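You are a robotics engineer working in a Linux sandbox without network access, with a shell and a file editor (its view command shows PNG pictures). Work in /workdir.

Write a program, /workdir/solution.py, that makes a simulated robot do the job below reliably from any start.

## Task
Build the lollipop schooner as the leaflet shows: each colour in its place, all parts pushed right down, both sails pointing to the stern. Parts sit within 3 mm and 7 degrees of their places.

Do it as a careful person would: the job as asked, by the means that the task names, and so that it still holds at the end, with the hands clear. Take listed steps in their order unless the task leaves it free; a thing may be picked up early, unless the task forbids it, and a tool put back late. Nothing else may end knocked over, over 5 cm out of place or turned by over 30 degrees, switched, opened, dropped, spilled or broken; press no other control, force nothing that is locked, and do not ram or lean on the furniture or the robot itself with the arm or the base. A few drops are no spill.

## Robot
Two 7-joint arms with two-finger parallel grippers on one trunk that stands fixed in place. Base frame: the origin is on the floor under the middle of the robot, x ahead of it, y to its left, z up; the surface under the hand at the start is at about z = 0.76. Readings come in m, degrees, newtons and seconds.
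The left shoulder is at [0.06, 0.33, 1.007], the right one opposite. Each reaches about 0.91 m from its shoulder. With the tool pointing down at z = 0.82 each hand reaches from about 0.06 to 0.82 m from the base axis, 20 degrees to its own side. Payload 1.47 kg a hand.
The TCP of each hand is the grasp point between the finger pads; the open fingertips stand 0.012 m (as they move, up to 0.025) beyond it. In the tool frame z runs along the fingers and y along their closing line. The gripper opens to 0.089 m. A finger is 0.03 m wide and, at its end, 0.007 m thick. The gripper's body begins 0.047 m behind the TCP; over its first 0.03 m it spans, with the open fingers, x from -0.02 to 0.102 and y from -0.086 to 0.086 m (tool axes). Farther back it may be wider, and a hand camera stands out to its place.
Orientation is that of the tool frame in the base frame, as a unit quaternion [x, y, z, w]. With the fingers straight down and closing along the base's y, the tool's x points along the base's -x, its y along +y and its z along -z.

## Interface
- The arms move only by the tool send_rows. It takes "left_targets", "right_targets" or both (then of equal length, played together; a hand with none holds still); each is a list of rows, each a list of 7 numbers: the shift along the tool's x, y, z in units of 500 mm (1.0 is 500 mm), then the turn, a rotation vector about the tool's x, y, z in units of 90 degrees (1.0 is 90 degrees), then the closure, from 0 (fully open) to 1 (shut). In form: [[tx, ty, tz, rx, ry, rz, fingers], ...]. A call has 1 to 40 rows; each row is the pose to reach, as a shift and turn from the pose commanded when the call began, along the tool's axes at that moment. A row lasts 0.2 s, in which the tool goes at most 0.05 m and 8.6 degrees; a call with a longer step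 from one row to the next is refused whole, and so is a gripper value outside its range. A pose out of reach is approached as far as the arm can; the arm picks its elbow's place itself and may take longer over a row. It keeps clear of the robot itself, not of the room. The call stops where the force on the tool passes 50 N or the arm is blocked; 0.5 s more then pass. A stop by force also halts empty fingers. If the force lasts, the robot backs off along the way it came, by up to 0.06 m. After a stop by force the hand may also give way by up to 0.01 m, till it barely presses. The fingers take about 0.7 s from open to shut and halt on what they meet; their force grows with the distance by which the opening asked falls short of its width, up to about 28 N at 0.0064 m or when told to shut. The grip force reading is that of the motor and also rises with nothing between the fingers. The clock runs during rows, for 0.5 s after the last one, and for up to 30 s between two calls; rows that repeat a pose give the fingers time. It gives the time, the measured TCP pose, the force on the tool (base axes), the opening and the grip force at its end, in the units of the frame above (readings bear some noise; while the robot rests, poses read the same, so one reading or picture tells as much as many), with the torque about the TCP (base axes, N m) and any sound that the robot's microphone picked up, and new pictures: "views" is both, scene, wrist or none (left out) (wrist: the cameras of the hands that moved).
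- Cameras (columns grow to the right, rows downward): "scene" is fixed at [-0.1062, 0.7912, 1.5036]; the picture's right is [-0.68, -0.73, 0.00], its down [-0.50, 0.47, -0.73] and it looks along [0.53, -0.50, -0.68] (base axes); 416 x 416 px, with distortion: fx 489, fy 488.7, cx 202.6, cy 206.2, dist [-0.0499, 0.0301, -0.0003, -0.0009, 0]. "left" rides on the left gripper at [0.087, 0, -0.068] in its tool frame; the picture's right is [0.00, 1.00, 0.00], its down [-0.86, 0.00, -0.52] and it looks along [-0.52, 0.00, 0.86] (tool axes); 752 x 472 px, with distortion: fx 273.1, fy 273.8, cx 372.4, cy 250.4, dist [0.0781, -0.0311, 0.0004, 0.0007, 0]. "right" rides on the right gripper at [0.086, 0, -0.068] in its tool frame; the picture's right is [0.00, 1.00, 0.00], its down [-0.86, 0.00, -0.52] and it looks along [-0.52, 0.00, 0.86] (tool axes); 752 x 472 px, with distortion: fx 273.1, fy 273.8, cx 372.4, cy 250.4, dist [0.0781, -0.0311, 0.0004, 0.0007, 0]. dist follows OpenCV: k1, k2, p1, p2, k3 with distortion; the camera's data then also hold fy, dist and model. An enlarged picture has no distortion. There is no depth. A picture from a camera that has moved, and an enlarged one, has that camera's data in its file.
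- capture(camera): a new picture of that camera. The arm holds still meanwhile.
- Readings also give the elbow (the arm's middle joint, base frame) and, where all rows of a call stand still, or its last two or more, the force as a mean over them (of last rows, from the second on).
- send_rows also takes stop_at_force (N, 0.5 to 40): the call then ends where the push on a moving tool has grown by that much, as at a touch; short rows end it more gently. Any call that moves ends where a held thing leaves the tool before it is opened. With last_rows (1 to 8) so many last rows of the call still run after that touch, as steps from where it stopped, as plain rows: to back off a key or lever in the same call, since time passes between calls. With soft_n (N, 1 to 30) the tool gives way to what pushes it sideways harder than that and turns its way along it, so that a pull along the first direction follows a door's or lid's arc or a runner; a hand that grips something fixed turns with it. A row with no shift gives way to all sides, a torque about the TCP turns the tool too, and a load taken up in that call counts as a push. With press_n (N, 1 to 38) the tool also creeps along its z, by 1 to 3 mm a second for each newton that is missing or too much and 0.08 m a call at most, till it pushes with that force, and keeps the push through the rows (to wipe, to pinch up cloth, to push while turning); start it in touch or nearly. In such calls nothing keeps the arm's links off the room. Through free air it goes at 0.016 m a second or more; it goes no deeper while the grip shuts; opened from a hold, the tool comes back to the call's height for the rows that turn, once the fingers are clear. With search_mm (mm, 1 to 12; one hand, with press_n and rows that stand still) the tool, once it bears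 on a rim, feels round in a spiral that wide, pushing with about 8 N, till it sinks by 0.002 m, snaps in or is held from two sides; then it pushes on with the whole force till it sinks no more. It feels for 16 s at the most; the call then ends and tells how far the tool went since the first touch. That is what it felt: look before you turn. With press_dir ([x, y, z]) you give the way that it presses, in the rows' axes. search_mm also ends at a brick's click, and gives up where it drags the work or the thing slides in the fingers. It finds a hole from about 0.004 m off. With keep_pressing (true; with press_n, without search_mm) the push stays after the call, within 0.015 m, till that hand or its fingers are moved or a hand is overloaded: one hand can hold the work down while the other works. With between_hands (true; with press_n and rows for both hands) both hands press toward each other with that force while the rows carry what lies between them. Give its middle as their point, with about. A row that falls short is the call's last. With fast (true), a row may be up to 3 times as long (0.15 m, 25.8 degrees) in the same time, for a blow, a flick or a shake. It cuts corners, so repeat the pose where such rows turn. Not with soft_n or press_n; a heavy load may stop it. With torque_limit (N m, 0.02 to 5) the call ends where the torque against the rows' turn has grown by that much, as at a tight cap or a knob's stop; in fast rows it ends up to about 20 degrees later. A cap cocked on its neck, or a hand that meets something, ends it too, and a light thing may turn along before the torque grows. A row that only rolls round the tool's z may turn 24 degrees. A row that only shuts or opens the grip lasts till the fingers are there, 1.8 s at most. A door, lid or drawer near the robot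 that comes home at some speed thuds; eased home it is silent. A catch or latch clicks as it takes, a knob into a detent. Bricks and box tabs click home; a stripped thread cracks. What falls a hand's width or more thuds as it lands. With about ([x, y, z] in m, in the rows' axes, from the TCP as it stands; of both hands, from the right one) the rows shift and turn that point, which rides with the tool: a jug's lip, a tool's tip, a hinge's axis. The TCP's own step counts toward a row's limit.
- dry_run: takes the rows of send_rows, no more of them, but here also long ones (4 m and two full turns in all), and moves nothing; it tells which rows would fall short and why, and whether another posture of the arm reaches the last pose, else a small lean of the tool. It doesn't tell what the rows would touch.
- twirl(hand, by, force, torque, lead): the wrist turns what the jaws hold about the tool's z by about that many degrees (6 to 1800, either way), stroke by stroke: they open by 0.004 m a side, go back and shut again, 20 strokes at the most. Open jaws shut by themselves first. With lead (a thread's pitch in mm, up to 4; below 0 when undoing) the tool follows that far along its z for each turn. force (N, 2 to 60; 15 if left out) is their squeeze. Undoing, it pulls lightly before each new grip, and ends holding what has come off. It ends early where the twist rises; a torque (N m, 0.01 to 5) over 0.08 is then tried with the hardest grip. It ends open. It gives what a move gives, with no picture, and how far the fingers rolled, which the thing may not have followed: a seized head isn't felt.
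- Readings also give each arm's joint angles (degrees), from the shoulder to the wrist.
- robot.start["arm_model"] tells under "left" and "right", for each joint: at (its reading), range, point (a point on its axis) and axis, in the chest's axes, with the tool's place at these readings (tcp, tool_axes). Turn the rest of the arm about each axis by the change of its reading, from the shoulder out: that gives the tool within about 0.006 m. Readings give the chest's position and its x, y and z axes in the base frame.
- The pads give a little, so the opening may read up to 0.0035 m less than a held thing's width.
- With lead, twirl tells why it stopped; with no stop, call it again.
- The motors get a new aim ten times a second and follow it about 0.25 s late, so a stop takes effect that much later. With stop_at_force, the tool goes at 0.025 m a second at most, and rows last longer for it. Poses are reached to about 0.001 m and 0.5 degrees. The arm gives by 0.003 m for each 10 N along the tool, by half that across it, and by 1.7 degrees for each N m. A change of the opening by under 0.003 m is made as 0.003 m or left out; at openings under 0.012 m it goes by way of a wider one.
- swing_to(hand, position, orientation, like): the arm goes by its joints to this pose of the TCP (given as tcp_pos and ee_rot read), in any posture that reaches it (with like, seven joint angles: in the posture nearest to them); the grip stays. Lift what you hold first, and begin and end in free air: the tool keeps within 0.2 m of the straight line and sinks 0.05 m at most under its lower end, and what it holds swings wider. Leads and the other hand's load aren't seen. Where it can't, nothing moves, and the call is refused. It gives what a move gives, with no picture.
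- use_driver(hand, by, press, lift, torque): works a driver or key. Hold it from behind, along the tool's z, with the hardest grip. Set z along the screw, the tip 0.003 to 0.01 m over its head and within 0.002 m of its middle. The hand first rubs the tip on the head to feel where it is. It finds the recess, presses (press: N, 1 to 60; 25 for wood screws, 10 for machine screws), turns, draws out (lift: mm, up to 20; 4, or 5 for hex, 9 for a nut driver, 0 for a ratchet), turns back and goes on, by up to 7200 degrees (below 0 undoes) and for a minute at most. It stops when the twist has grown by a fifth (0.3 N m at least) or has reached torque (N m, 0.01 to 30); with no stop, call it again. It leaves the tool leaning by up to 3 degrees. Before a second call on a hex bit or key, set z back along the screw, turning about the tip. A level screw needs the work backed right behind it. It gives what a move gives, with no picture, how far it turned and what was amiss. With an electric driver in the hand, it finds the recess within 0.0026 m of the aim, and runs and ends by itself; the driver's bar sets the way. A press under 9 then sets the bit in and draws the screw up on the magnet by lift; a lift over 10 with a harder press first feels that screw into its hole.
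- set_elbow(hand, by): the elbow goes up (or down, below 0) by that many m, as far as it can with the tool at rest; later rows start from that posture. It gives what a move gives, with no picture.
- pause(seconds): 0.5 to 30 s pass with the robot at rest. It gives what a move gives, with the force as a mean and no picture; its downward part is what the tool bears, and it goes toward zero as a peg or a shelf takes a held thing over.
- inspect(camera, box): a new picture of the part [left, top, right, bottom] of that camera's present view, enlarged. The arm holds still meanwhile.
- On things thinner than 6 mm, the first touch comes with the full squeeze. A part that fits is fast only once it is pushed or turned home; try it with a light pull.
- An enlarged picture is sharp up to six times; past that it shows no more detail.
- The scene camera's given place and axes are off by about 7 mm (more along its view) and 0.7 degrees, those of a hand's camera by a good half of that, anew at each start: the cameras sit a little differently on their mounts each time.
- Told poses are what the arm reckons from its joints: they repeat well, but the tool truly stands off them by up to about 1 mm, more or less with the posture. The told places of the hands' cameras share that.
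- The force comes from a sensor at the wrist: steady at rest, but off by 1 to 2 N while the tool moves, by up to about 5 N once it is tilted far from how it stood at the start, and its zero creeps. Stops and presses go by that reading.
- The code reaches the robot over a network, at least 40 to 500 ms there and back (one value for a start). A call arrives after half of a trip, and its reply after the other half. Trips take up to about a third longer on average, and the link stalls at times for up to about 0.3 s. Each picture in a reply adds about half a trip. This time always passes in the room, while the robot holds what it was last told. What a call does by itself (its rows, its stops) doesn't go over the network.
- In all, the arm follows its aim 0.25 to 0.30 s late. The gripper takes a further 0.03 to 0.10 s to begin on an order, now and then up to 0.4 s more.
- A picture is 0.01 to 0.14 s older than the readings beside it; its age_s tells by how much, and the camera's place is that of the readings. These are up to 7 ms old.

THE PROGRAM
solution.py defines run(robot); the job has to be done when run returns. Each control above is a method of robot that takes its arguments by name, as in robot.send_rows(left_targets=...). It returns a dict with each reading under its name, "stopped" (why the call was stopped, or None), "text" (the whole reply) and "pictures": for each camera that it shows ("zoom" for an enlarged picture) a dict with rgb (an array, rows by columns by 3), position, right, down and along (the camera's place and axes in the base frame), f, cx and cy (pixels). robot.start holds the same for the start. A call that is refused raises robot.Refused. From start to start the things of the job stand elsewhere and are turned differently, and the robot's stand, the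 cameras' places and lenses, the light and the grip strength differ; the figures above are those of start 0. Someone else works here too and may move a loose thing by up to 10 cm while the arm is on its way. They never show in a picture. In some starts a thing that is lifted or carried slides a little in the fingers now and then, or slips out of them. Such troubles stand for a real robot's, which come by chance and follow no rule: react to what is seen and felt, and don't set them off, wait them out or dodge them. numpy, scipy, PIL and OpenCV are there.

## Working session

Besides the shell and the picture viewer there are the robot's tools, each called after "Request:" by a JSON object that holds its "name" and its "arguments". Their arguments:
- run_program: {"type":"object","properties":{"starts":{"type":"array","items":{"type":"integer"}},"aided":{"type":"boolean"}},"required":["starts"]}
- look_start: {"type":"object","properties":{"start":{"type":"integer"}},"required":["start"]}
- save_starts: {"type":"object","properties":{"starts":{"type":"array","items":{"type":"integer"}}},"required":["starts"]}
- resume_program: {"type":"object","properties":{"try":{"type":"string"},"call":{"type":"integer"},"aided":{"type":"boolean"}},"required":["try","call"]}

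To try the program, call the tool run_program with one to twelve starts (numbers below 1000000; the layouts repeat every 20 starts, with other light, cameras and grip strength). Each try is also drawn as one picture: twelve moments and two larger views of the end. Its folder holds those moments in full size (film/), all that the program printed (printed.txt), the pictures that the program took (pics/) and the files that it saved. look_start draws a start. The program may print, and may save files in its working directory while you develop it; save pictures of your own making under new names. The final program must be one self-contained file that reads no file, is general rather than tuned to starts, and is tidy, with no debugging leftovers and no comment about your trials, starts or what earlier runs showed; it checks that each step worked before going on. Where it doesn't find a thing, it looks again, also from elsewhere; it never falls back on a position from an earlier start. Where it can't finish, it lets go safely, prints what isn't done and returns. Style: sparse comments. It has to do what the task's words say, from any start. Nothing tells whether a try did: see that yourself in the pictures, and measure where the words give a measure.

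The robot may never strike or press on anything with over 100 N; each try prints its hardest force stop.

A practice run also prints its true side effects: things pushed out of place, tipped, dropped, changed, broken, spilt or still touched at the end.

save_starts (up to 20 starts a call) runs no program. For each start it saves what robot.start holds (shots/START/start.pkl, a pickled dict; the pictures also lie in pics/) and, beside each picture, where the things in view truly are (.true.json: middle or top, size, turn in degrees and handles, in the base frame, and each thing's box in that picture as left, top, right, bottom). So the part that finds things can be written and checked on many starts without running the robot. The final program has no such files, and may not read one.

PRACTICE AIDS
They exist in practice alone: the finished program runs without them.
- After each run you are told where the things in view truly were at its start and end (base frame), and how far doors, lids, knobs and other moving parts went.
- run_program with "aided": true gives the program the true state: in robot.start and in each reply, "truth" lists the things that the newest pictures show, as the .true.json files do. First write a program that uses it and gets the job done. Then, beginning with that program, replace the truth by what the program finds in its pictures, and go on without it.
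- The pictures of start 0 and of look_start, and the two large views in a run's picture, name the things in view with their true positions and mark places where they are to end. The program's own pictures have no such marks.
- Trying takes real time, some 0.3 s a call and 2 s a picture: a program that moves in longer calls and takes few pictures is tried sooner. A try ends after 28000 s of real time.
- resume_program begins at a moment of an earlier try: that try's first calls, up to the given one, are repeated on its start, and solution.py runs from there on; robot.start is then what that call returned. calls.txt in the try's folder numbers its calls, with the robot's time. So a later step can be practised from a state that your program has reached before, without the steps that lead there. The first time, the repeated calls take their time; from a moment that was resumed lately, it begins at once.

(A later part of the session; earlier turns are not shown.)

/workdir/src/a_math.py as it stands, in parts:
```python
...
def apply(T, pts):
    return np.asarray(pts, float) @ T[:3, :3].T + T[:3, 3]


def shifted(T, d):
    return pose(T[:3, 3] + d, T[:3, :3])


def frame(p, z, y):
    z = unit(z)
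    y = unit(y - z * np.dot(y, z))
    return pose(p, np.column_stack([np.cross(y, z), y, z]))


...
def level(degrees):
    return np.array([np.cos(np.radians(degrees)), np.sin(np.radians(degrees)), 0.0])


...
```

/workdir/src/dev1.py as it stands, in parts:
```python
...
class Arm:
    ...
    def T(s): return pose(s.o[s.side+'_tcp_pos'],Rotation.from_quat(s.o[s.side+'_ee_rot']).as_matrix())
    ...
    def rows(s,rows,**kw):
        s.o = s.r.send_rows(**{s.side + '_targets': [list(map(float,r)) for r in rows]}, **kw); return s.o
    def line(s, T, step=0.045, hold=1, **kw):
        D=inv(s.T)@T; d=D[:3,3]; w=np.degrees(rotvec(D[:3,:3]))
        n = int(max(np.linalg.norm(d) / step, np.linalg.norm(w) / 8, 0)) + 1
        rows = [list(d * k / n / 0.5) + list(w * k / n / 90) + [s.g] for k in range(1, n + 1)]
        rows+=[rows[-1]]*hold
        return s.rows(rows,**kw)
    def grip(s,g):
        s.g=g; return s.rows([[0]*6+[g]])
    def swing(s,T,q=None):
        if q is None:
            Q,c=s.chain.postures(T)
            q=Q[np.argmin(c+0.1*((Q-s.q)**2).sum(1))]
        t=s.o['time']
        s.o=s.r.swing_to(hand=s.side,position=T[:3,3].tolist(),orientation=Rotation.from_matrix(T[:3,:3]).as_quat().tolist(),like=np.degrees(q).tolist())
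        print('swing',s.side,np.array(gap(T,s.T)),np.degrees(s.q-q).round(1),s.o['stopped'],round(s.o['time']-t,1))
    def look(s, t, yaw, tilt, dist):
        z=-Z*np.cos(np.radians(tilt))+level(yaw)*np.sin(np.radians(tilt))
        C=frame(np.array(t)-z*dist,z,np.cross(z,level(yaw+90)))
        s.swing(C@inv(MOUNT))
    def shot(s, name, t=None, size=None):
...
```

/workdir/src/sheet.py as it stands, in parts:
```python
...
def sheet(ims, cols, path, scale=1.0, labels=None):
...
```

View /workdir/v/leaf.jpg

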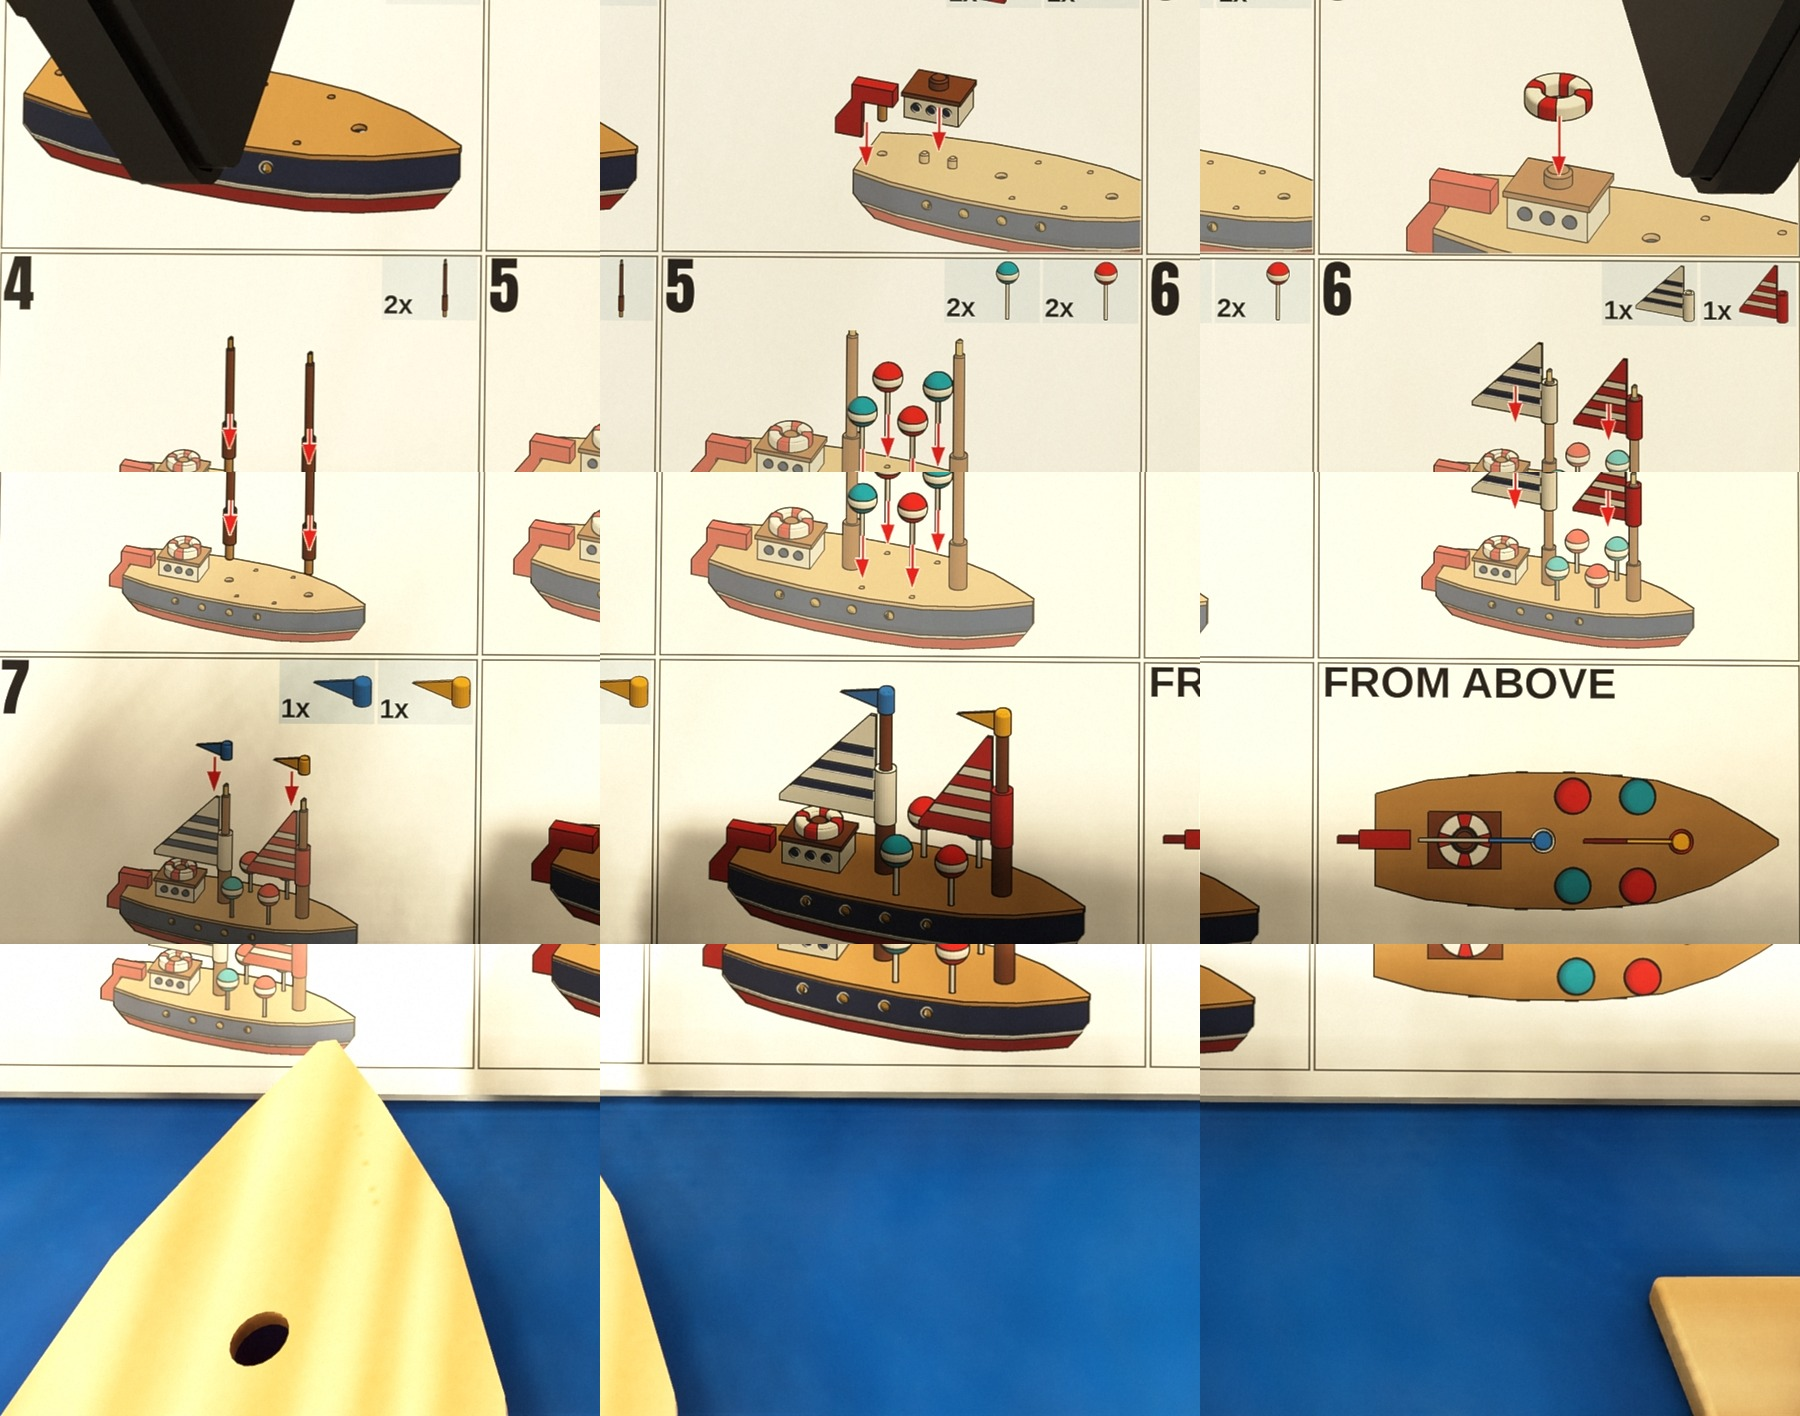

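View /workdir/v/scenes0.jpg

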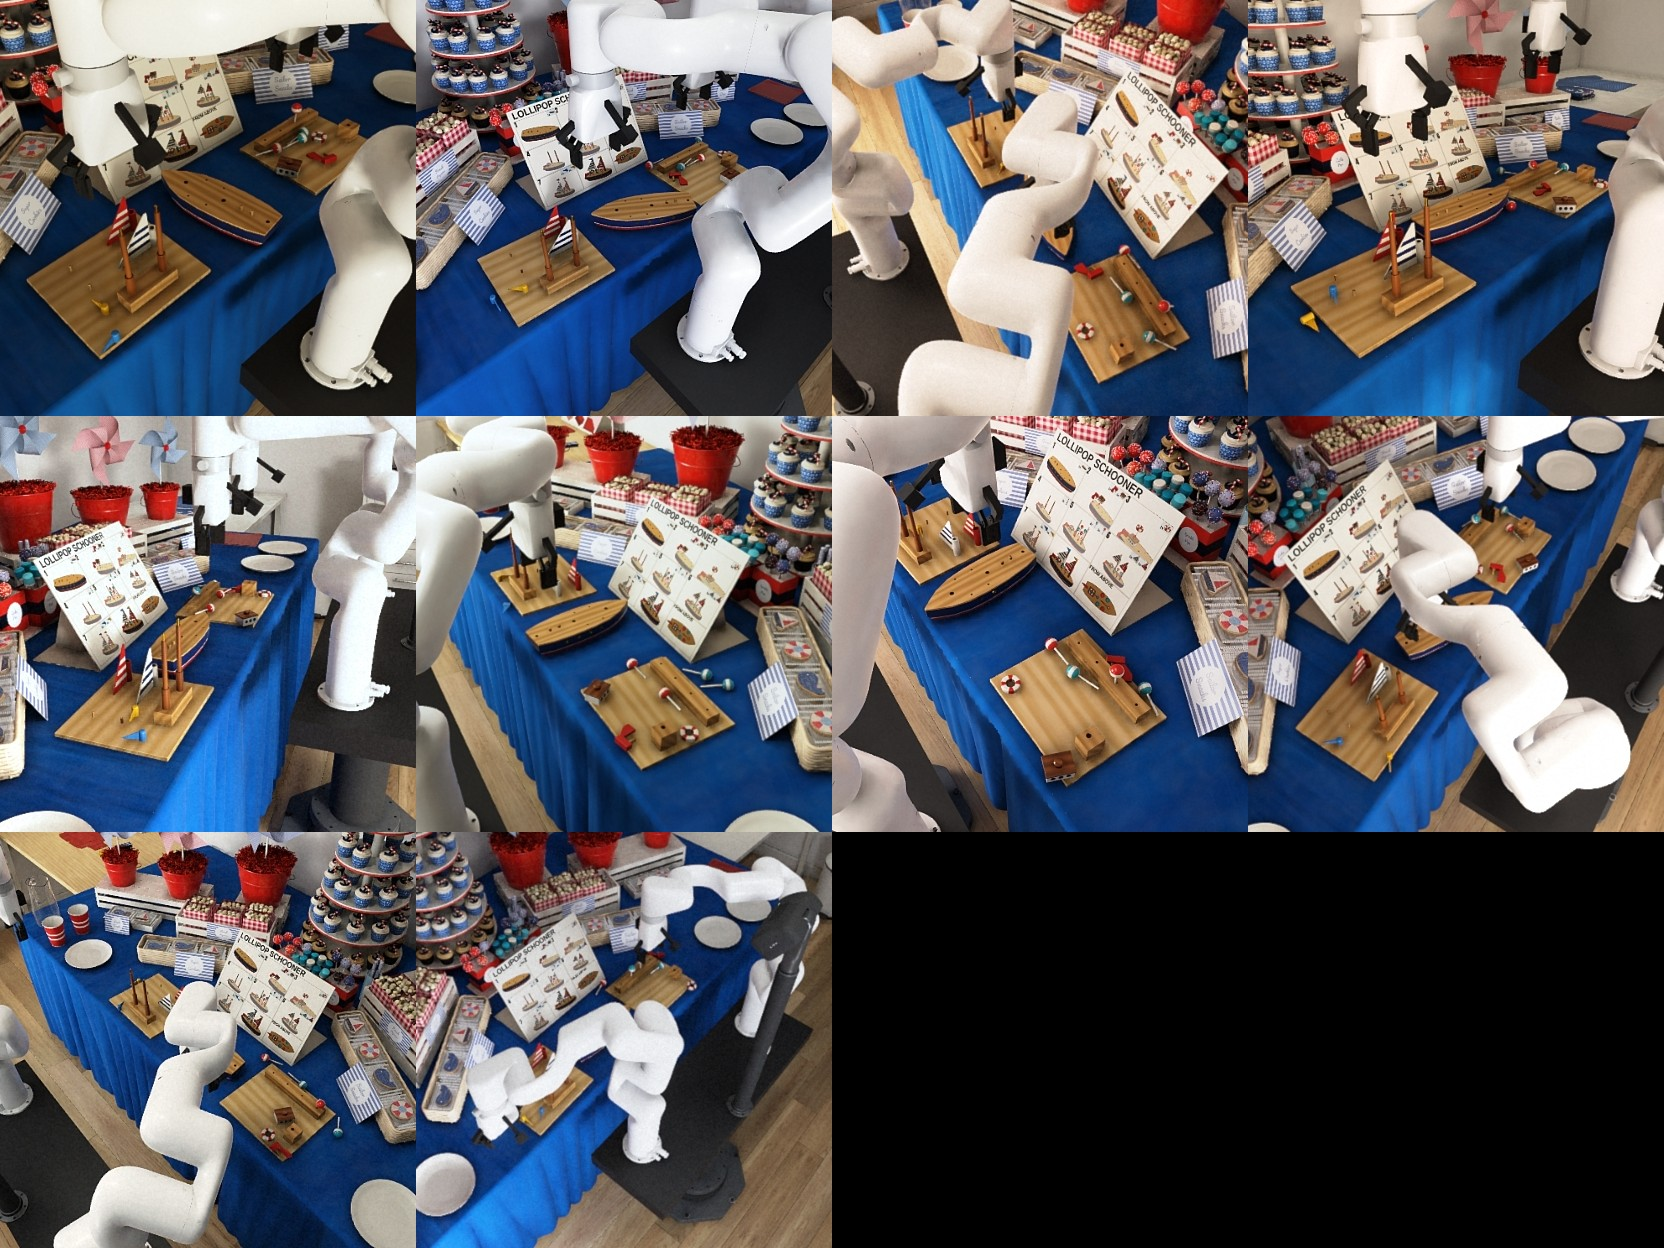

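```bash
cd /workdir; cat src/sheet.py src/meas.py; cat solution.py | tail -60; ls shots/0 shots/0/pics; cat shots/0/pics/000_scene.true.json | head -c 2500
```

```text
import cv2, numpy as np
def sheet(ims, cols, path, scale=1.0, labels=None):
    ims=[cv2.resize(i,None,fx=scale,fy=scale,interpolation=cv2.INTER_AREA) if scale!=1 else i.copy() for i in ims]
    h=max(i.shape[0] for i in ims); w=max(i.shape[1] for i in ims)
    W=np.zeros((h*((len(ims)+cols-1)//cols),w*cols,3),np.uint8)
    for k,i in enumerate(ims):
        if i.ndim==2: i=np.dstack([i]*3)
        i=np.ascontiguousarray(i)
        if labels: cv2.putText(i,str(labels[k]),(3,14),0,0.5,(0,0,0),3);cv2.putText(i,str(labels[k]),(3,14),0,0.5,(0,255,0),1)
        W[h*(k//cols):h*(k//cols)+i.shape[0],w*(k%cols):w*(k%cols)+i.shape[1]]=i
    cv2.imwrite(path,W[...,::-1],[cv2.IMWRITE_JPEG_QUALITY,92,cv2.IMWRITE_JPEG_SAMPLING_FACTOR,cv2.IMWRITE_JPEG_SAMPLING_FACTOR_444])
import pickle,sys
from scipy.optimize import least_squares
sys.path.insert(0,'/workdir/src')
from sheet import *
exec(open('/workdir/src/a_math.py').read())
np.set_printoptions(precision=2,suppress=True,linewidth=200)
def camT(p):
    return pose(p['position'],Rotation.from_matrix(np.column_stack([p['right'],p['down'],p['along']])).as_matrix())
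def KD(p):
    return np.array([[p['f'],0,p['cx']],[0,p.get('fy',p['f']),p['cy']],[0,0,1.]]),np.array(p.get('dist',np.zeros(5)),float)
def proj(p,pts,d=np.zeros(6)):
    K,D=KD(p); v=apply(inv(camT(p)@twist(d)),np.atleast_2d(pts))
    return cv2.projectPoints(v,np.zeros(3),np.zeros(3),K,D)[0][:,0]
def ray(p,uv,d=np.zeros(6)):
    K,D=KD(p); n=cv2.undistortPoints(np.array(uv,float).reshape(-1,1,2),K,D)[:,0]
    C=camT(p)@twist(d); return C[:3,3],unit(np.c_[n,np.ones(len(n))]@C[:3,:3].T)
def onplane(p,uv,pt,n,d=np.zeros(6)):
    o,r=ray(p,uv,d); return o+r*((np.array(pt)-o)@n/(r@n))[:,None]
def ortho(p,T,x0,x1,y0,y1,res,d=np.zeros(6),grid=10):
    xs=np.arange(x0,x1,res); ys=np.arange(y1,y0,-res); gx,gy=np.meshgrid(xs,ys)
    uv=proj(p,apply(T,np.c_[gx.ravel(),gy.ravel(),0*gx.ravel()]*MM),d).reshape(gx.shape+(2,)).astype('float32')
    im=cv2.remap(p['rgb'],uv[...,0],uv[...,1],cv2.INTER_CUBIC)
    ov=im.copy()
    for x in range(int(np.ceil(x0/grid))*grid,int(x1),grid):
        u=int(round((x-x0)/res)); cv2.line(ov,(u,0),(u,9999),(0,255,0),1); cv2.putText(im,str(x),(u+1,10),0,0.35,(255,0,255));cv2.putText(ov,str(x),(u+1,10),0,0.35,(255,0,255))
    for y in range(int(np.ceil(y0/grid))*grid,int(y1),grid):
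        v=int(round((y1-y)/res)); cv2.line(ov,(0,v),(9999,v),(0,255,0),1); cv2.putText(im,str(y),(0,v-1),0,0.35,(255,0,255));cv2.putText(ov,str(y),(0,v-1),0,0.35,(255,0,255))
    return cv2.addWeighted(im,0.7,ov,0.3,0)
L={l['name']:l for l in pickle.load(open('/workdir/runs/004_start0/log.pkl','rb'))}
    def __init__(s, robot, side):
        s.r, s.side = robot, side; s.o=S=robot.start; s.g=0.0
        s.chain=Chain(S['arm_model'][side],pose(S['chest position'],np.array(S['chest axes']).T))
    @property
    def T(s): return pose(s.o[s.side+'_tcp_pos'],Rotation.from_quat(s.o[s.side+'_ee_rot']).as_matrix())
    @property
    def q(s): return np.radians(s.o[s.side+'_joint angles'])
    def rows(s,rows,**kw):
        s.o = s.r.send_rows(**{s.side + '_targets': [list(map(float,r)) for r in rows]}, **kw); return s.o
    def line(s, T, step=0.045, hold=1, **kw):
        D=inv(s.T)@T; d=D[:3,3]; w=np.degrees(rotvec(D[:3,:3]))
        n = int(max(np.linalg.norm(d) / step, np.linalg.norm(w) / 8, 0)) + 1
        rows = [list(d * k / n / 0.5) + list(w * k / n / 90) + [s.g] for k in range(1, n + 1)]
        rows+=[rows[-1]]*hold
        return s.rows(rows,**kw)
    def grip(s,g):
        s.g=g; return s.rows([[0]*6+[g]])
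    def swing(s,T,q=None):
        if q is None:
            Q,c=s.chain.postures(T)
            q=Q[np.argmin(c+0.1*((Q-s.q)**2).sum(1))]
        t=s.o['time']
        s.o=s.r.swing_to(hand=s.side,position=T[:3,3].tolist(),orientation=Rotation.from_matrix(T[:3,:3]).as_quat().tolist(),like=np.degrees(q).tolist())
        print('swing',s.side,np.array(gap(T,s.T)),np.degrees(s.q-q).round(1),s.o['stopped'],round(s.o['time']-t,1))
    def look(s, t, yaw, tilt, dist):
        z=-Z*np.cos(np.radians(tilt))+level(yaw)*np.sin(np.radians(tilt))
        C=frame(np.array(t)-z*dist,z,np.cross(z,level(yaw+90)))
        s.swing(C@inv(MOUNT))
    def shot(s, name, t=None, size=None):
        if t is None: o=s.r.capture(camera=s.side)
        else:
            v=apply(inv(s.T@MOUNT),t); u=372.4+273*v[0]/v[2]; w=250.4+273*v[1]/v[2]
            h=max(273*size/v[2]/2,39)
            o=s.r.inspect(camera=s.side,box=[int(max(0,u-h*1.59)),int(max(0,w-h)),int(min(751,u+h*1.59)),int(min(471,w+h))])
        p=list(o['pictures'].values())[0]
        LOG.append(dict(name=name,side=s.side,pic=p,T=s.T,truth=o.get('truth'),w=s.o[s.side+'_gripper_width'],q=s.q,o={k:v for k,v in s.o.items() if k not in('pictures','truth')}))
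        pickle.dump(LOG,open('log.pkl','wb'))
def run(robot):
    R = Arm(robot, 'right'); L = Arm(robot, 'left')
    c=np.array([0.42,0.08,1.05])
    R.grip(0.8); L.grip(0.8)
    def trial(name,TR,TL,back=0.10):
        R.swing(TR); L.swing(TL@pose([0,0,-back]))
        rows=[[0,0,0.004*k/0.5,0,0,0,0.8] for k in range(1,31)]
        o=robot.dry_run(left_targets=rows); print(name,{k:v for k,v in o.items() if k not in('pictures','truth')})
        L.swing(frame([0.35,0.45,1.12],-Z,Y))
    zr=unit([0,1,-0.6]); zl=unit([0,-1,-0.6])
    tip=lambda p,z,y: frame(p-z*0.025,z,y)
    trial('angled, parallel closing',tip(c,zr,-X),tip(c,zl,X))
    trial('tip to tip crossed',tip(c,Y,-X),tip(c,-Y,Z))
    trial('right angle',tip(c,-Z,-X),tip(c+[0,0.016,0.015],-Y,X))
    R.swing(frame([0.45,-0.1,1.0],-Z,Y))
    def where():
        p=robot.inspect(camera='right',box=[300,200,320,215])['pictures']['zoom']
        C=pose(p['position'],Rotation.from_matrix(np.column_stack([p['right'],p['down'],p['along']])).as_matrix())
        return C@inv(MOUNT)
    t=time.time(); T0=where(); print(time.time()-t); cmd=np.zeros(3)
    for d in [(1,0,0),(1,0,0),(-1,0,0),(0,1,0),(0,-.5,0),(0,-.5,0),(0,0,5),(0,0,10),(0,0,10),(0,0,-25),(0,0,25),(.5,0,0),(0,0,0)]:
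        o=R.rows([list(np.array(d)*MM/0.5)+[0,0,0,0.8]]*2); cmd+=d
        D=inv(T0)@where(); print(cmd,D[:3,3]*1000-cmd,np.degrees(rotvec(D[:3,:3])),(inv(T0)@R.T)[:3,3]*1000-cmd)
shots/0:
pics
start.pkl

shots/0/pics:
000_left.json
000_left.png
000_left.true.json
000_right.json
000_right.png
000_right.true.json
000_scene.json
000_scene.png
000_scene.true.json
{"time_s": 0.0, "things": [{"name": "boat hull", "centre": [0.454, 0.245, 0.789], "size": [0.298, 0.1, 0.059], "yaw": 10.0, "tilt": 0, "foot_top_z": [0.76, 0.819], "box": [161, 170, 282, 245]}, {"name": "mast", "centre": [0.381, 0.524, 0.867], "size": [0.016, 0.016, 0.188], "yaw": -88.0, "tilt": 0, "foot_top_z": [0.773, 0.961], "box": [118, 228, 136, 295]}, {"name": "red sail", "centre": [0.529, 0.442, 0.817], "size": [0.081, 0.018, 0.098], "yaw": -88.0, "tilt": 1, "foot_top_z": [0.768, 0.867], "box": [106, 197, 138, 247]}, {"name": "yellow pennant", "centre": [0.411, 0.579, 0.779], "size": [0.047, 0.014, 0.021], "yaw": -171.0, "tilt": 0, "foot_top_z": [0.769, 0.79], "box": [90, 298, 109, 315]}, {"name": "mast", "centre": [0.383, 0.449, 0.867], "size": [0.016, 0.016, 0.188], "yaw": -88.0, "tilt": 0, "foot_top_z": [0.773, 0.961], "box": [154, 205, 167, 273]}, {"name": "white sail", "centre": [0.463, 0.449, 0.817], "size": [0.101, 0.018, 0.098], "yaw": -88.0, "tilt": 1, "foot_top_z": [0.767, 0.867], "box": [118, 213, 157, 269]}, {"name": "blue pennant", "centre": [0.332, 0.611, 0.779], "size": [0.047, 0.014, 0.021], "yaw": -73.0, "tilt": 0, "foot_top_z": [0.769, 0.79], "box": [101, 329, 120, 354]}, {"name": "red lollipop", "centre": [0.502, 0.009, 0.782], "size": [0.027, 0.026, 0.078], "yaw": -16.0, "tilt": 90, "foot_top_z": [0.769, 0.795], "box": [255, 143, 282, 157]}, {"name": "teal lollipop", "centre": [0.484, -0.072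, 0.778], "size": [0.027, 0.026, 0.078], "yaw": -14.0, "tilt": 80, "foot_top_z": [0.758, 0.797], "box": [282, 132, 307, 149]}, {"name": "teal lollipop", "centre": [0.494, -0.095, 0.778], "size": [0.027, 0.026, 0.078], "yaw": 170.0, "tilt": 80, "foot_top_z": [0.753, 0.803], "box": [287, 126, 309, 145]}, {"name": "red lollipop", "centre": [0.528, -0.125, 0.811], "size": [0.027, 0.026, 0.078], "yaw": -89.0, "tilt": 0, "foot_top_z": [0.772, 0.85], "box": [291, 103, 302, 122]}, {"name": "white cabin", "centre": [0.425, 0.023, 0.786], "size": [0.054, 0.042, 0.035], "yaw": 24.0, "tilt": 0, "foot_top_z": [0.769, 0.804], "box": [276, 156, 303, 178]}, {"name": "small lifebuoy", "centre": [0.456, -0.139, 0.775], "size": [0.04, 0.038, 0.012], "yaw": 69.0, "tilt": 0, "foot_top_z": [0.769, 0.781], "box": [311, 132, 327, 143]}, {"name": "red rudder", "centre": [0.401, -0.076, 0.775], "size": [0.054, 0.014, 0.054], "yaw": -105.0, "tilt": 84, "foot_top_z": [0.765, 0.785], "box": [306, 152, 337, 165]}, {"name": "lollipop board", "centre": [0.453, -0.096, 0.785]
```

```bash
cd /workdir; python3 -c "
import numpy as np, json
np.set_printoptions(precision=4,suppress=True)
print(np.load('v/H.npy'))
for t in json.load(open('shots/0/pics/000_scene.true.json'))['things']: print(t['name'],t['centre'],t['size'],t['yaw'],t['tilt'])
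"; tail -20 runs/006_start6/printed.txt | cut -c1-200
```

```text
[[ 0.9845 -0.1756  0.      0.43  ]
 [ 0.1756  0.9845  0.      0.2398]
 [ 0.      0.      1.      0.8103]
 [ 0.      0.      0.      1.    ]]
boat hull [0.454, 0.245, 0.789] [0.298, 0.1, 0.059] 10.0 0
mast [0.381, 0.524, 0.867] [0.016, 0.016, 0.188] -88.0 0
red sail [0.529, 0.442, 0.817] [0.081, 0.018, 0.098] -88.0 1
yellow pennant [0.411, 0.579, 0.779] [0.047, 0.014, 0.021] -171.0 0
mast [0.383, 0.449, 0.867] [0.016, 0.016, 0.188] -88.0 0
white sail [0.463, 0.449, 0.817] [0.101, 0.018, 0.098] -88.0 1
blue pennant [0.332, 0.611, 0.779] [0.047, 0.014, 0.021] -73.0 0
red lollipop [0.502, 0.009, 0.782] [0.027, 0.026, 0.078] -16.0 90
teal lollipop [0.484, -0.072, 0.778] [0.027, 0.026, 0.078] -14.0 80
teal lollipop [0.494, -0.095, 0.778] [0.027, 0.026, 0.078] 170.0 80
red lollipop [0.528, -0.125, 0.811] [0.027, 0.026, 0.078] -89.0 0
white cabin [0.425, 0.023, 0.786] [0.054, 0.042, 0.035] 24.0 0
small lifebuoy [0.456, -0.139, 0.775] [0.04, 0.038, 0.012] 69.0 0
red rudder [0.401, -0.076, 0.775] [0.054, 0.014, 0.054] -105.0 84
lollipop board [0.453, -0.096, 0.785] [0.27, 0.24, 0.051] -89.0 0
rigging board [0.452, 0.507, 0.782] [0.27, 0.24, 0.045] -88.0 0
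swing left [0.0006 0.3801] [-0.2 -0.4 -0.1  0.4  0.3 -0.3 -0.2] None 4.5
swing right [0.0004 0.2292] [ 0.8 -0.3 -1.   0.2  0.3 -0.2 -0.3] None 14.4
swing left [0.0008 0.2807] [ 5.1  4.6 -3.7  0.2 -1.9 -4.4  0.7] None 8.0
right angle {'stopped': None, 'text': 'every row is in reach', 'every row is in reach': ''}
swing left [0.0006 0.2562] [ 0.  -0.2  0.  -0.  -0.1 -0.   0.1] None 2.8
swing right [0.0004 0.1146] [-0.5  0.1  0.5 -0.1 -0.   0.1 -0.1] None 12.0
1.4147636890411377
[1. 0. 0.] [ 0.5849 -0.2485 -0.3195] [-0.0044 -0.0128  0.0364] [ 0.2155 -0.2233  0.2192]
[2. 0. 0.] [ 0.3055  0.3642 -0.1934] [0.0058 0.0049 0.0204] [-0.1849  0.2775  0.6187]
[1. 0. 0.] [ 0.2004 -0.4539 -0.0999] [0.0111 0.     0.0276] [ 0.0157 -0.4234  0.4194]
[1. 1. 0.] [ 0.5894  0.253  -0.2133] [-0.014  -0.0079  0.0431] [ 0.3144 -0.0232  0.3182]
[1.  0.5 0. ] [ 0.5955  0.5448 -0.2057] [-0.017  -0.003   0.0508] [0.3145 0.3768 0.3183]
[1. 0. 0.] [ 0.1062 -0.3578  0.0074] [-0.0102  0.0049  0.047 ] [-0.1841 -0.6236  0.3196]
[1. 0. 5.] [ 0.1167 -0.2645  0.4192] [0.0149 0.0128 0.0344] [-0.2833 -0.2193  0.9193]
[ 1.  0. 15.] [ 0.1492 -0.1623  0.0577] [0.0256 0.0383 0.0296] [-0.081  -0.3114  0.6193]
[ 1.  0. 25.] [-0.058  -0.1336  0.1459] [0.0222 0.0305 0.0184] [-0.279  -0.0034  0.8191]
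[1. 0. 0.] [ 0.2664 -0.2549  0.5568] [-0.017  -0.0285  0.0508] [-0.0844 -0.3233  0.6193]
[ 1.  0. 25.] [0.051  0.3537 0.2574] [0.0275 0.0383 0.0228] [-0.2792  0.1965  0.719 ]
[ 1.5  0.  25. ] [1.1019 0.1828 0.1948] [-0.0141 -0.003   0.0373] [ 0.421  -0.1024  0.719 ]
[ 1.5  0.  25. ] [1.0113 0.1749 0.2067] [-0.0112  0.0049  0.0402] [ 0.321  -0.1025  0.719 ]
```

```bash
cd /workdir; cat > src/dev2.py <<'EOF'
H=np.array([[0.9845,-0.1756,0,0.43],[0.1756,0.9845,0,0.2398],[0,0,1,0.8103],[0,0,0,1]]); H[:3,:3]=Rotation.from_matrix(H[:3,:3]).as_matrix()
def down(p,yaw): return frame(p,-Z,level(yaw+90))
def say(a,tag):
    o=a.o; s=a.side
    print(tag,(a.T[:3,3]*1000).round(1),'F',np.round(o[s+'_ft_force'],1),'w',o[s+'_gripper_width'],'g',o[s+'_finger_force'],o['stopped'],[ (k,v) for k,v in o.items() if 'sound' in k or 'heard' in k])
def width(a,w): a.grip(1-w/0.0888)
def tr(a,name):
    return [(t['centre'],t['yaw'],t['tilt']) for t in a.r.inspect(camera=a.side,box=[0,0,751,471])['truth'] if t['name']==name]
def put(a,T,tag,n=8):
    a.line(T,step=0.004,stop_at_force=4); say(a,tag+' touch')
    a.rows([[0]*6+[a.g]]*5,press_n=n); say(a,tag+' press'); print(a.o['text'][-300:].replace('\n','|'))
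EOF
cat src/a_math.py src/b_kin.py src/dev1.py src/dev2.py > solution.py; cat >> solution.py <<'EOF'
def run(robot):
    L = Arm(robot, 'left'); R=Arm(robot,'right')
    R.swing(down([0.35,-0.3,1.1],0))
    width(L,0.035)
    p=np.array([0.383,0.449,0.926])
    L.swing(down(p+Z*0.1,0)); L.line(down(p,0),step=0.02); L.grip(1); say(L,'mast grip')
    L.line(shifted(L.T,Z*0.03),step=0.005,stop_at_force=20); say(L,'lift')
    L.line(shifted(L.T,Z*0.09)); L.shot('mast_held'); L.shot('mast_held_z',p+Z*(0.12-0.14),0.05)
    q=apply(H,[0,0,0.135])
    L.line(down(q+Z*0.06,0)); L.line(down(q+Z*0.024,0),step=0.02); L.shot('mast_over',apply(H,[0,0,0.005]),0.05)
    put(L,down(q-Z*0.005,0),'mast'); L.shot('mast_in',apply(H,[0,0,0.005]),0.05)
    width(L,0.03); L.line(shifted(L.T,Z*0.08),step=0.02); L.shot('mast_done'); print(tr(L,'mast'))
    # white sail: sleeve at (0.4615,0.4075), plate toward +y
    s=np.array([0.463,0.449,0.768])+level(-88)*0.0415
    g=s-level(-88)*0.026+Z*(0.058+0.024)
    width(L,0.02)
    L.swing(down(g+Z*0.2,92)); L.line(down(g+Z*0.06,92)); L.shot('sail_pre'); L.line(down(g,92),step=0.02,stop_at_force=5); L.grip(1); say(L,'sail grip')
    L.line(shifted(L.T,Z*0.05),step=0.005,stop_at_force=20); say(L,'lift')
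    L.line(shifted(L.T,Z*0.19)); L.shot('sail_held'); L.shot('sail_held_z',s+Z*0.26,0.09)
    q=apply(H,[-0.026,0,0.047+0.082]); yaw=190
    L.swing(down(q+Z*0.15,yaw)); L.line(down(q+Z*0.129,yaw),step=0.02); L.shot('sail_over',apply(H,[0,0,0.175]),0.07); R.look(apply(H,[0,0,0.175]),60,70,0.2); R.shot('sail_over_r',apply(H,[0,0,0.175]),0.1)
    put(L,down(q-Z*0.005,yaw),'sail'); L.shot('sail_in'); R.shot('sail_in_r')
    width(L,0.02); L.line(shifted(L.T,Z*0.1),step=0.02); L.shot('sail_done'); print(tr(L,'white sail'))
EOF
```

```text
(no output)
```

Request:
{"name": "run_program", "arguments": {"starts": [0], "aided": true}}

```text
start 0: the program ran to its end; ended at 55 s after 42 calls; force stops 0; side effects: none; picture: runs/007_start0/film.png
truly, at the start (base frame, m): boat hull middle [0.454, 0.245, 0.789], turned 10.0 degrees; mast middle [0.381, 0.524, 0.867], turned -88.0 degrees; red sail middle [0.529, 0.442, 0.817], turned -88.0 degrees; yellow pennant middle [0.411, 0.579, 0.779], turned -171.0 degrees; mast middle [0.383, 0.449, 0.867], turned -88.0 degrees; white sail middle [0.463, 0.449, 0.817], turned -88.0 degrees; blue pennant middle [0.332, 0.611, 0.779], turned -73.0 degrees; red lollipop middle [0.502, 0.009, 0.782], turned -16.0 degrees; teal lollipop middle [0.484, -0.072, 0.778], turned -14.0 degrees; teal lollipop middle [0.494, -0.095, 0.778], turned 170.0 degrees; red lollipop middle [0.528, -0.125, 0.811], turned -89.0 degrees; white cabin middle [0.425, 0.023, 0.786], turned 24.0 degrees; small lifebuoy middle [0.456, -0.139, 0.775], turned 69.0 degrees; red rudder middle [0.401, -0.076, 0.775], turned -105.0 degrees; lollipop board middle [0.453, -0.096, 0.785], turned -89.0 degrees; rigging board middle [0.452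, 0.507, 0.782], turned -88.0 degrees
truly, at the end (base frame, m): boat hull middle [0.454, 0.245, 0.789], turned 10.0 degrees; mast middle [0.38, 0.524, 0.867], turned -88.0 degrees; red sail middle [0.528, 0.441, 0.817], turned -88.0 degrees; yellow pennant middle [0.411, 0.579, 0.779], turned -171.0 degrees; mast middle [0.427, 0.24, 0.881], turned -90.0 degrees; white sail middle [0.385, 0.232, 0.904], turned 10.0 degrees; blue pennant middle [0.331, 0.612, 0.779], turned -73.0 degrees; red lollipop middle [0.502, 0.009, 0.782], turned -16.0 degrees; teal lollipop middle [0.484, -0.072, 0.778], turned -14.0 degrees; teal lollipop middle [0.494, -0.095, 0.778], turned 170.0 degrees; red lollipop middle [0.528, -0.125, 0.811], turned -89.0 degrees; white cabin middle [0.425, 0.023, 0.786], turned 24.0 degrees; small lifebuoy middle [0.456, -0.139, 0.775], turned 69.0 degrees; red rudder middle [0.401, -0.076, 0.775], turned -105.0 degrees; schooner leaflet middle [0.72, 0.18, 0.893], turned -90.0 degrees; lollipop board middle [0.453, -0.096, 0.785], turned -89.0 degrees
swing right [0.0004 0.2562] [-0.6  0.4  0.3 -0.1  0.4  0.1 -0.3] None 2.0
swing left [0.0004 0.1621] [-0.2 -0.   0.1 -0.   0.   0.1 -0.1] None 1.1
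mast grip [383.2 448.5 926.1] F [ 0.2  0.3 -0.2] w 0.01 g 27.6 None []
lift [383.4 449.1 956.3] F [-0.1  0.2 -0.3] w 0.01 g 28.1 None []
mast touch [430.  239.9 961.6] F [-0.4  0.3  0.1] w 0.01 g 27.8 stopped in row 4 (left hand): the force on the tool changed by as much as was asked; the commanded pose now lies on the row's line, as far along as the tool got []
mast press [430.1 240.2 946.6] F [-0.2  0.2 -0.2] w 0.01 g 27.8 None []
8|right_finger_force: 0.0|right_joint angles: [53.1, -43.6, -29.3, 125.5, -19.7, 94.1, -150.3]|right_elbow: [-0.021, -0.481, 1.251]|left joints allow a turn about the tool's z of: [360.0, -30.0]|chest position: [-0.0001, 0.0001, 1.0073]|chest axes: [[1.0, 0.0, 0.0], [0.0, 1.0, 0.0], [0.0, 0.0, 1.0]]
[([0.381, 0.524, 0.867], -88.0, 0), ([0.43, 0.241, 0.881], -86.0, 0)]
swing left [0.0005 0.2529] [ 3.7  0.1 -3.4  0.1 -0.5 -0.   0.6] None 6.0
sail grip [463.3 433.7 850. ] F [0.9 0.  0. ] w 0.0028 g 24.5 None []
lift [463.2 434.5 900.4] F [-0.2  0.1 -0.2] w 0.0028 g 24.3 None []
swing left [0.0004 0.2698] [ 0.2 -0.  -0.2 -0.  -0.1  0.2 -0.2] None 3.4
swing right [0.0006 0.2762] [ 0.1 -0.3  0.1 -0.2 -0.3  0.6  0.2] None 43.0
sail touch [ 404.9  234.8 1002.4] F [-0.7  0.2 -0.4] w 0.0028 g 25.0 stopped in row 19 (left hand): the force on the tool changed by as much as was asked; the commanded pose now lies on the row's line, as far along as the tool got []
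sail press [ 404.9  234.5 1000.4] F [-3.  -0.1  7.7] w 0.0028 g 25.2 None []
_force: 0.1|right_joint angles: [150.8, -28.8, -86.2, 115.9, -50.6, 33.3, -149.8]|right_elbow: [0.206, -0.3511, 1.2659]|left joints allow a turn about the tool's z of: [210.0, -210.0]|chest position: [-0.0003, 0.0, 1.0073]|chest axes: [[1.0, 0.0, 0.0002], [0.0, 1.0, 0.0001], [-0.0002, -0.0001, 1.0]]
[([0.385, 0.232, 0.904], 10.0, 2)]
```

```bash
cd /workdir; cat > src/lg.py <<'EOF'
import sys,pickle
sys.path.insert(0,'/workdir/src')
from sheet import *
L=pickle.load(open(sys.argv[1]+'/log.pkl','rb'))
if len(sys.argv)>4: L=[l for l in L if any(l['name'].startswith(p) for p in sys.argv[4:])]
sheet([l['pic']['rgb'] for l in L],int(sys.argv[2]),'/workdir/v/a.jpg',float(sys.argv[3]),[l['name'] for l in L])
EOF
python3 src/lg.py runs/007_start0 3 0.7; cat runs/007_start0/calls.txt | cut -c1-150 | sed -n 8,18p
```

```text
8 10.4 s capture
9 10.5 s inspect
10 12.3 s send_rows
11 13.7 s send_rows
12 13.7 s inspect
13 15.2 s send_rows
14 16.7 s send_rows
15 16.8 s inspect
16 17.8 s send_rows
17 19.6 s send_rows
18 19.6 s capture
```

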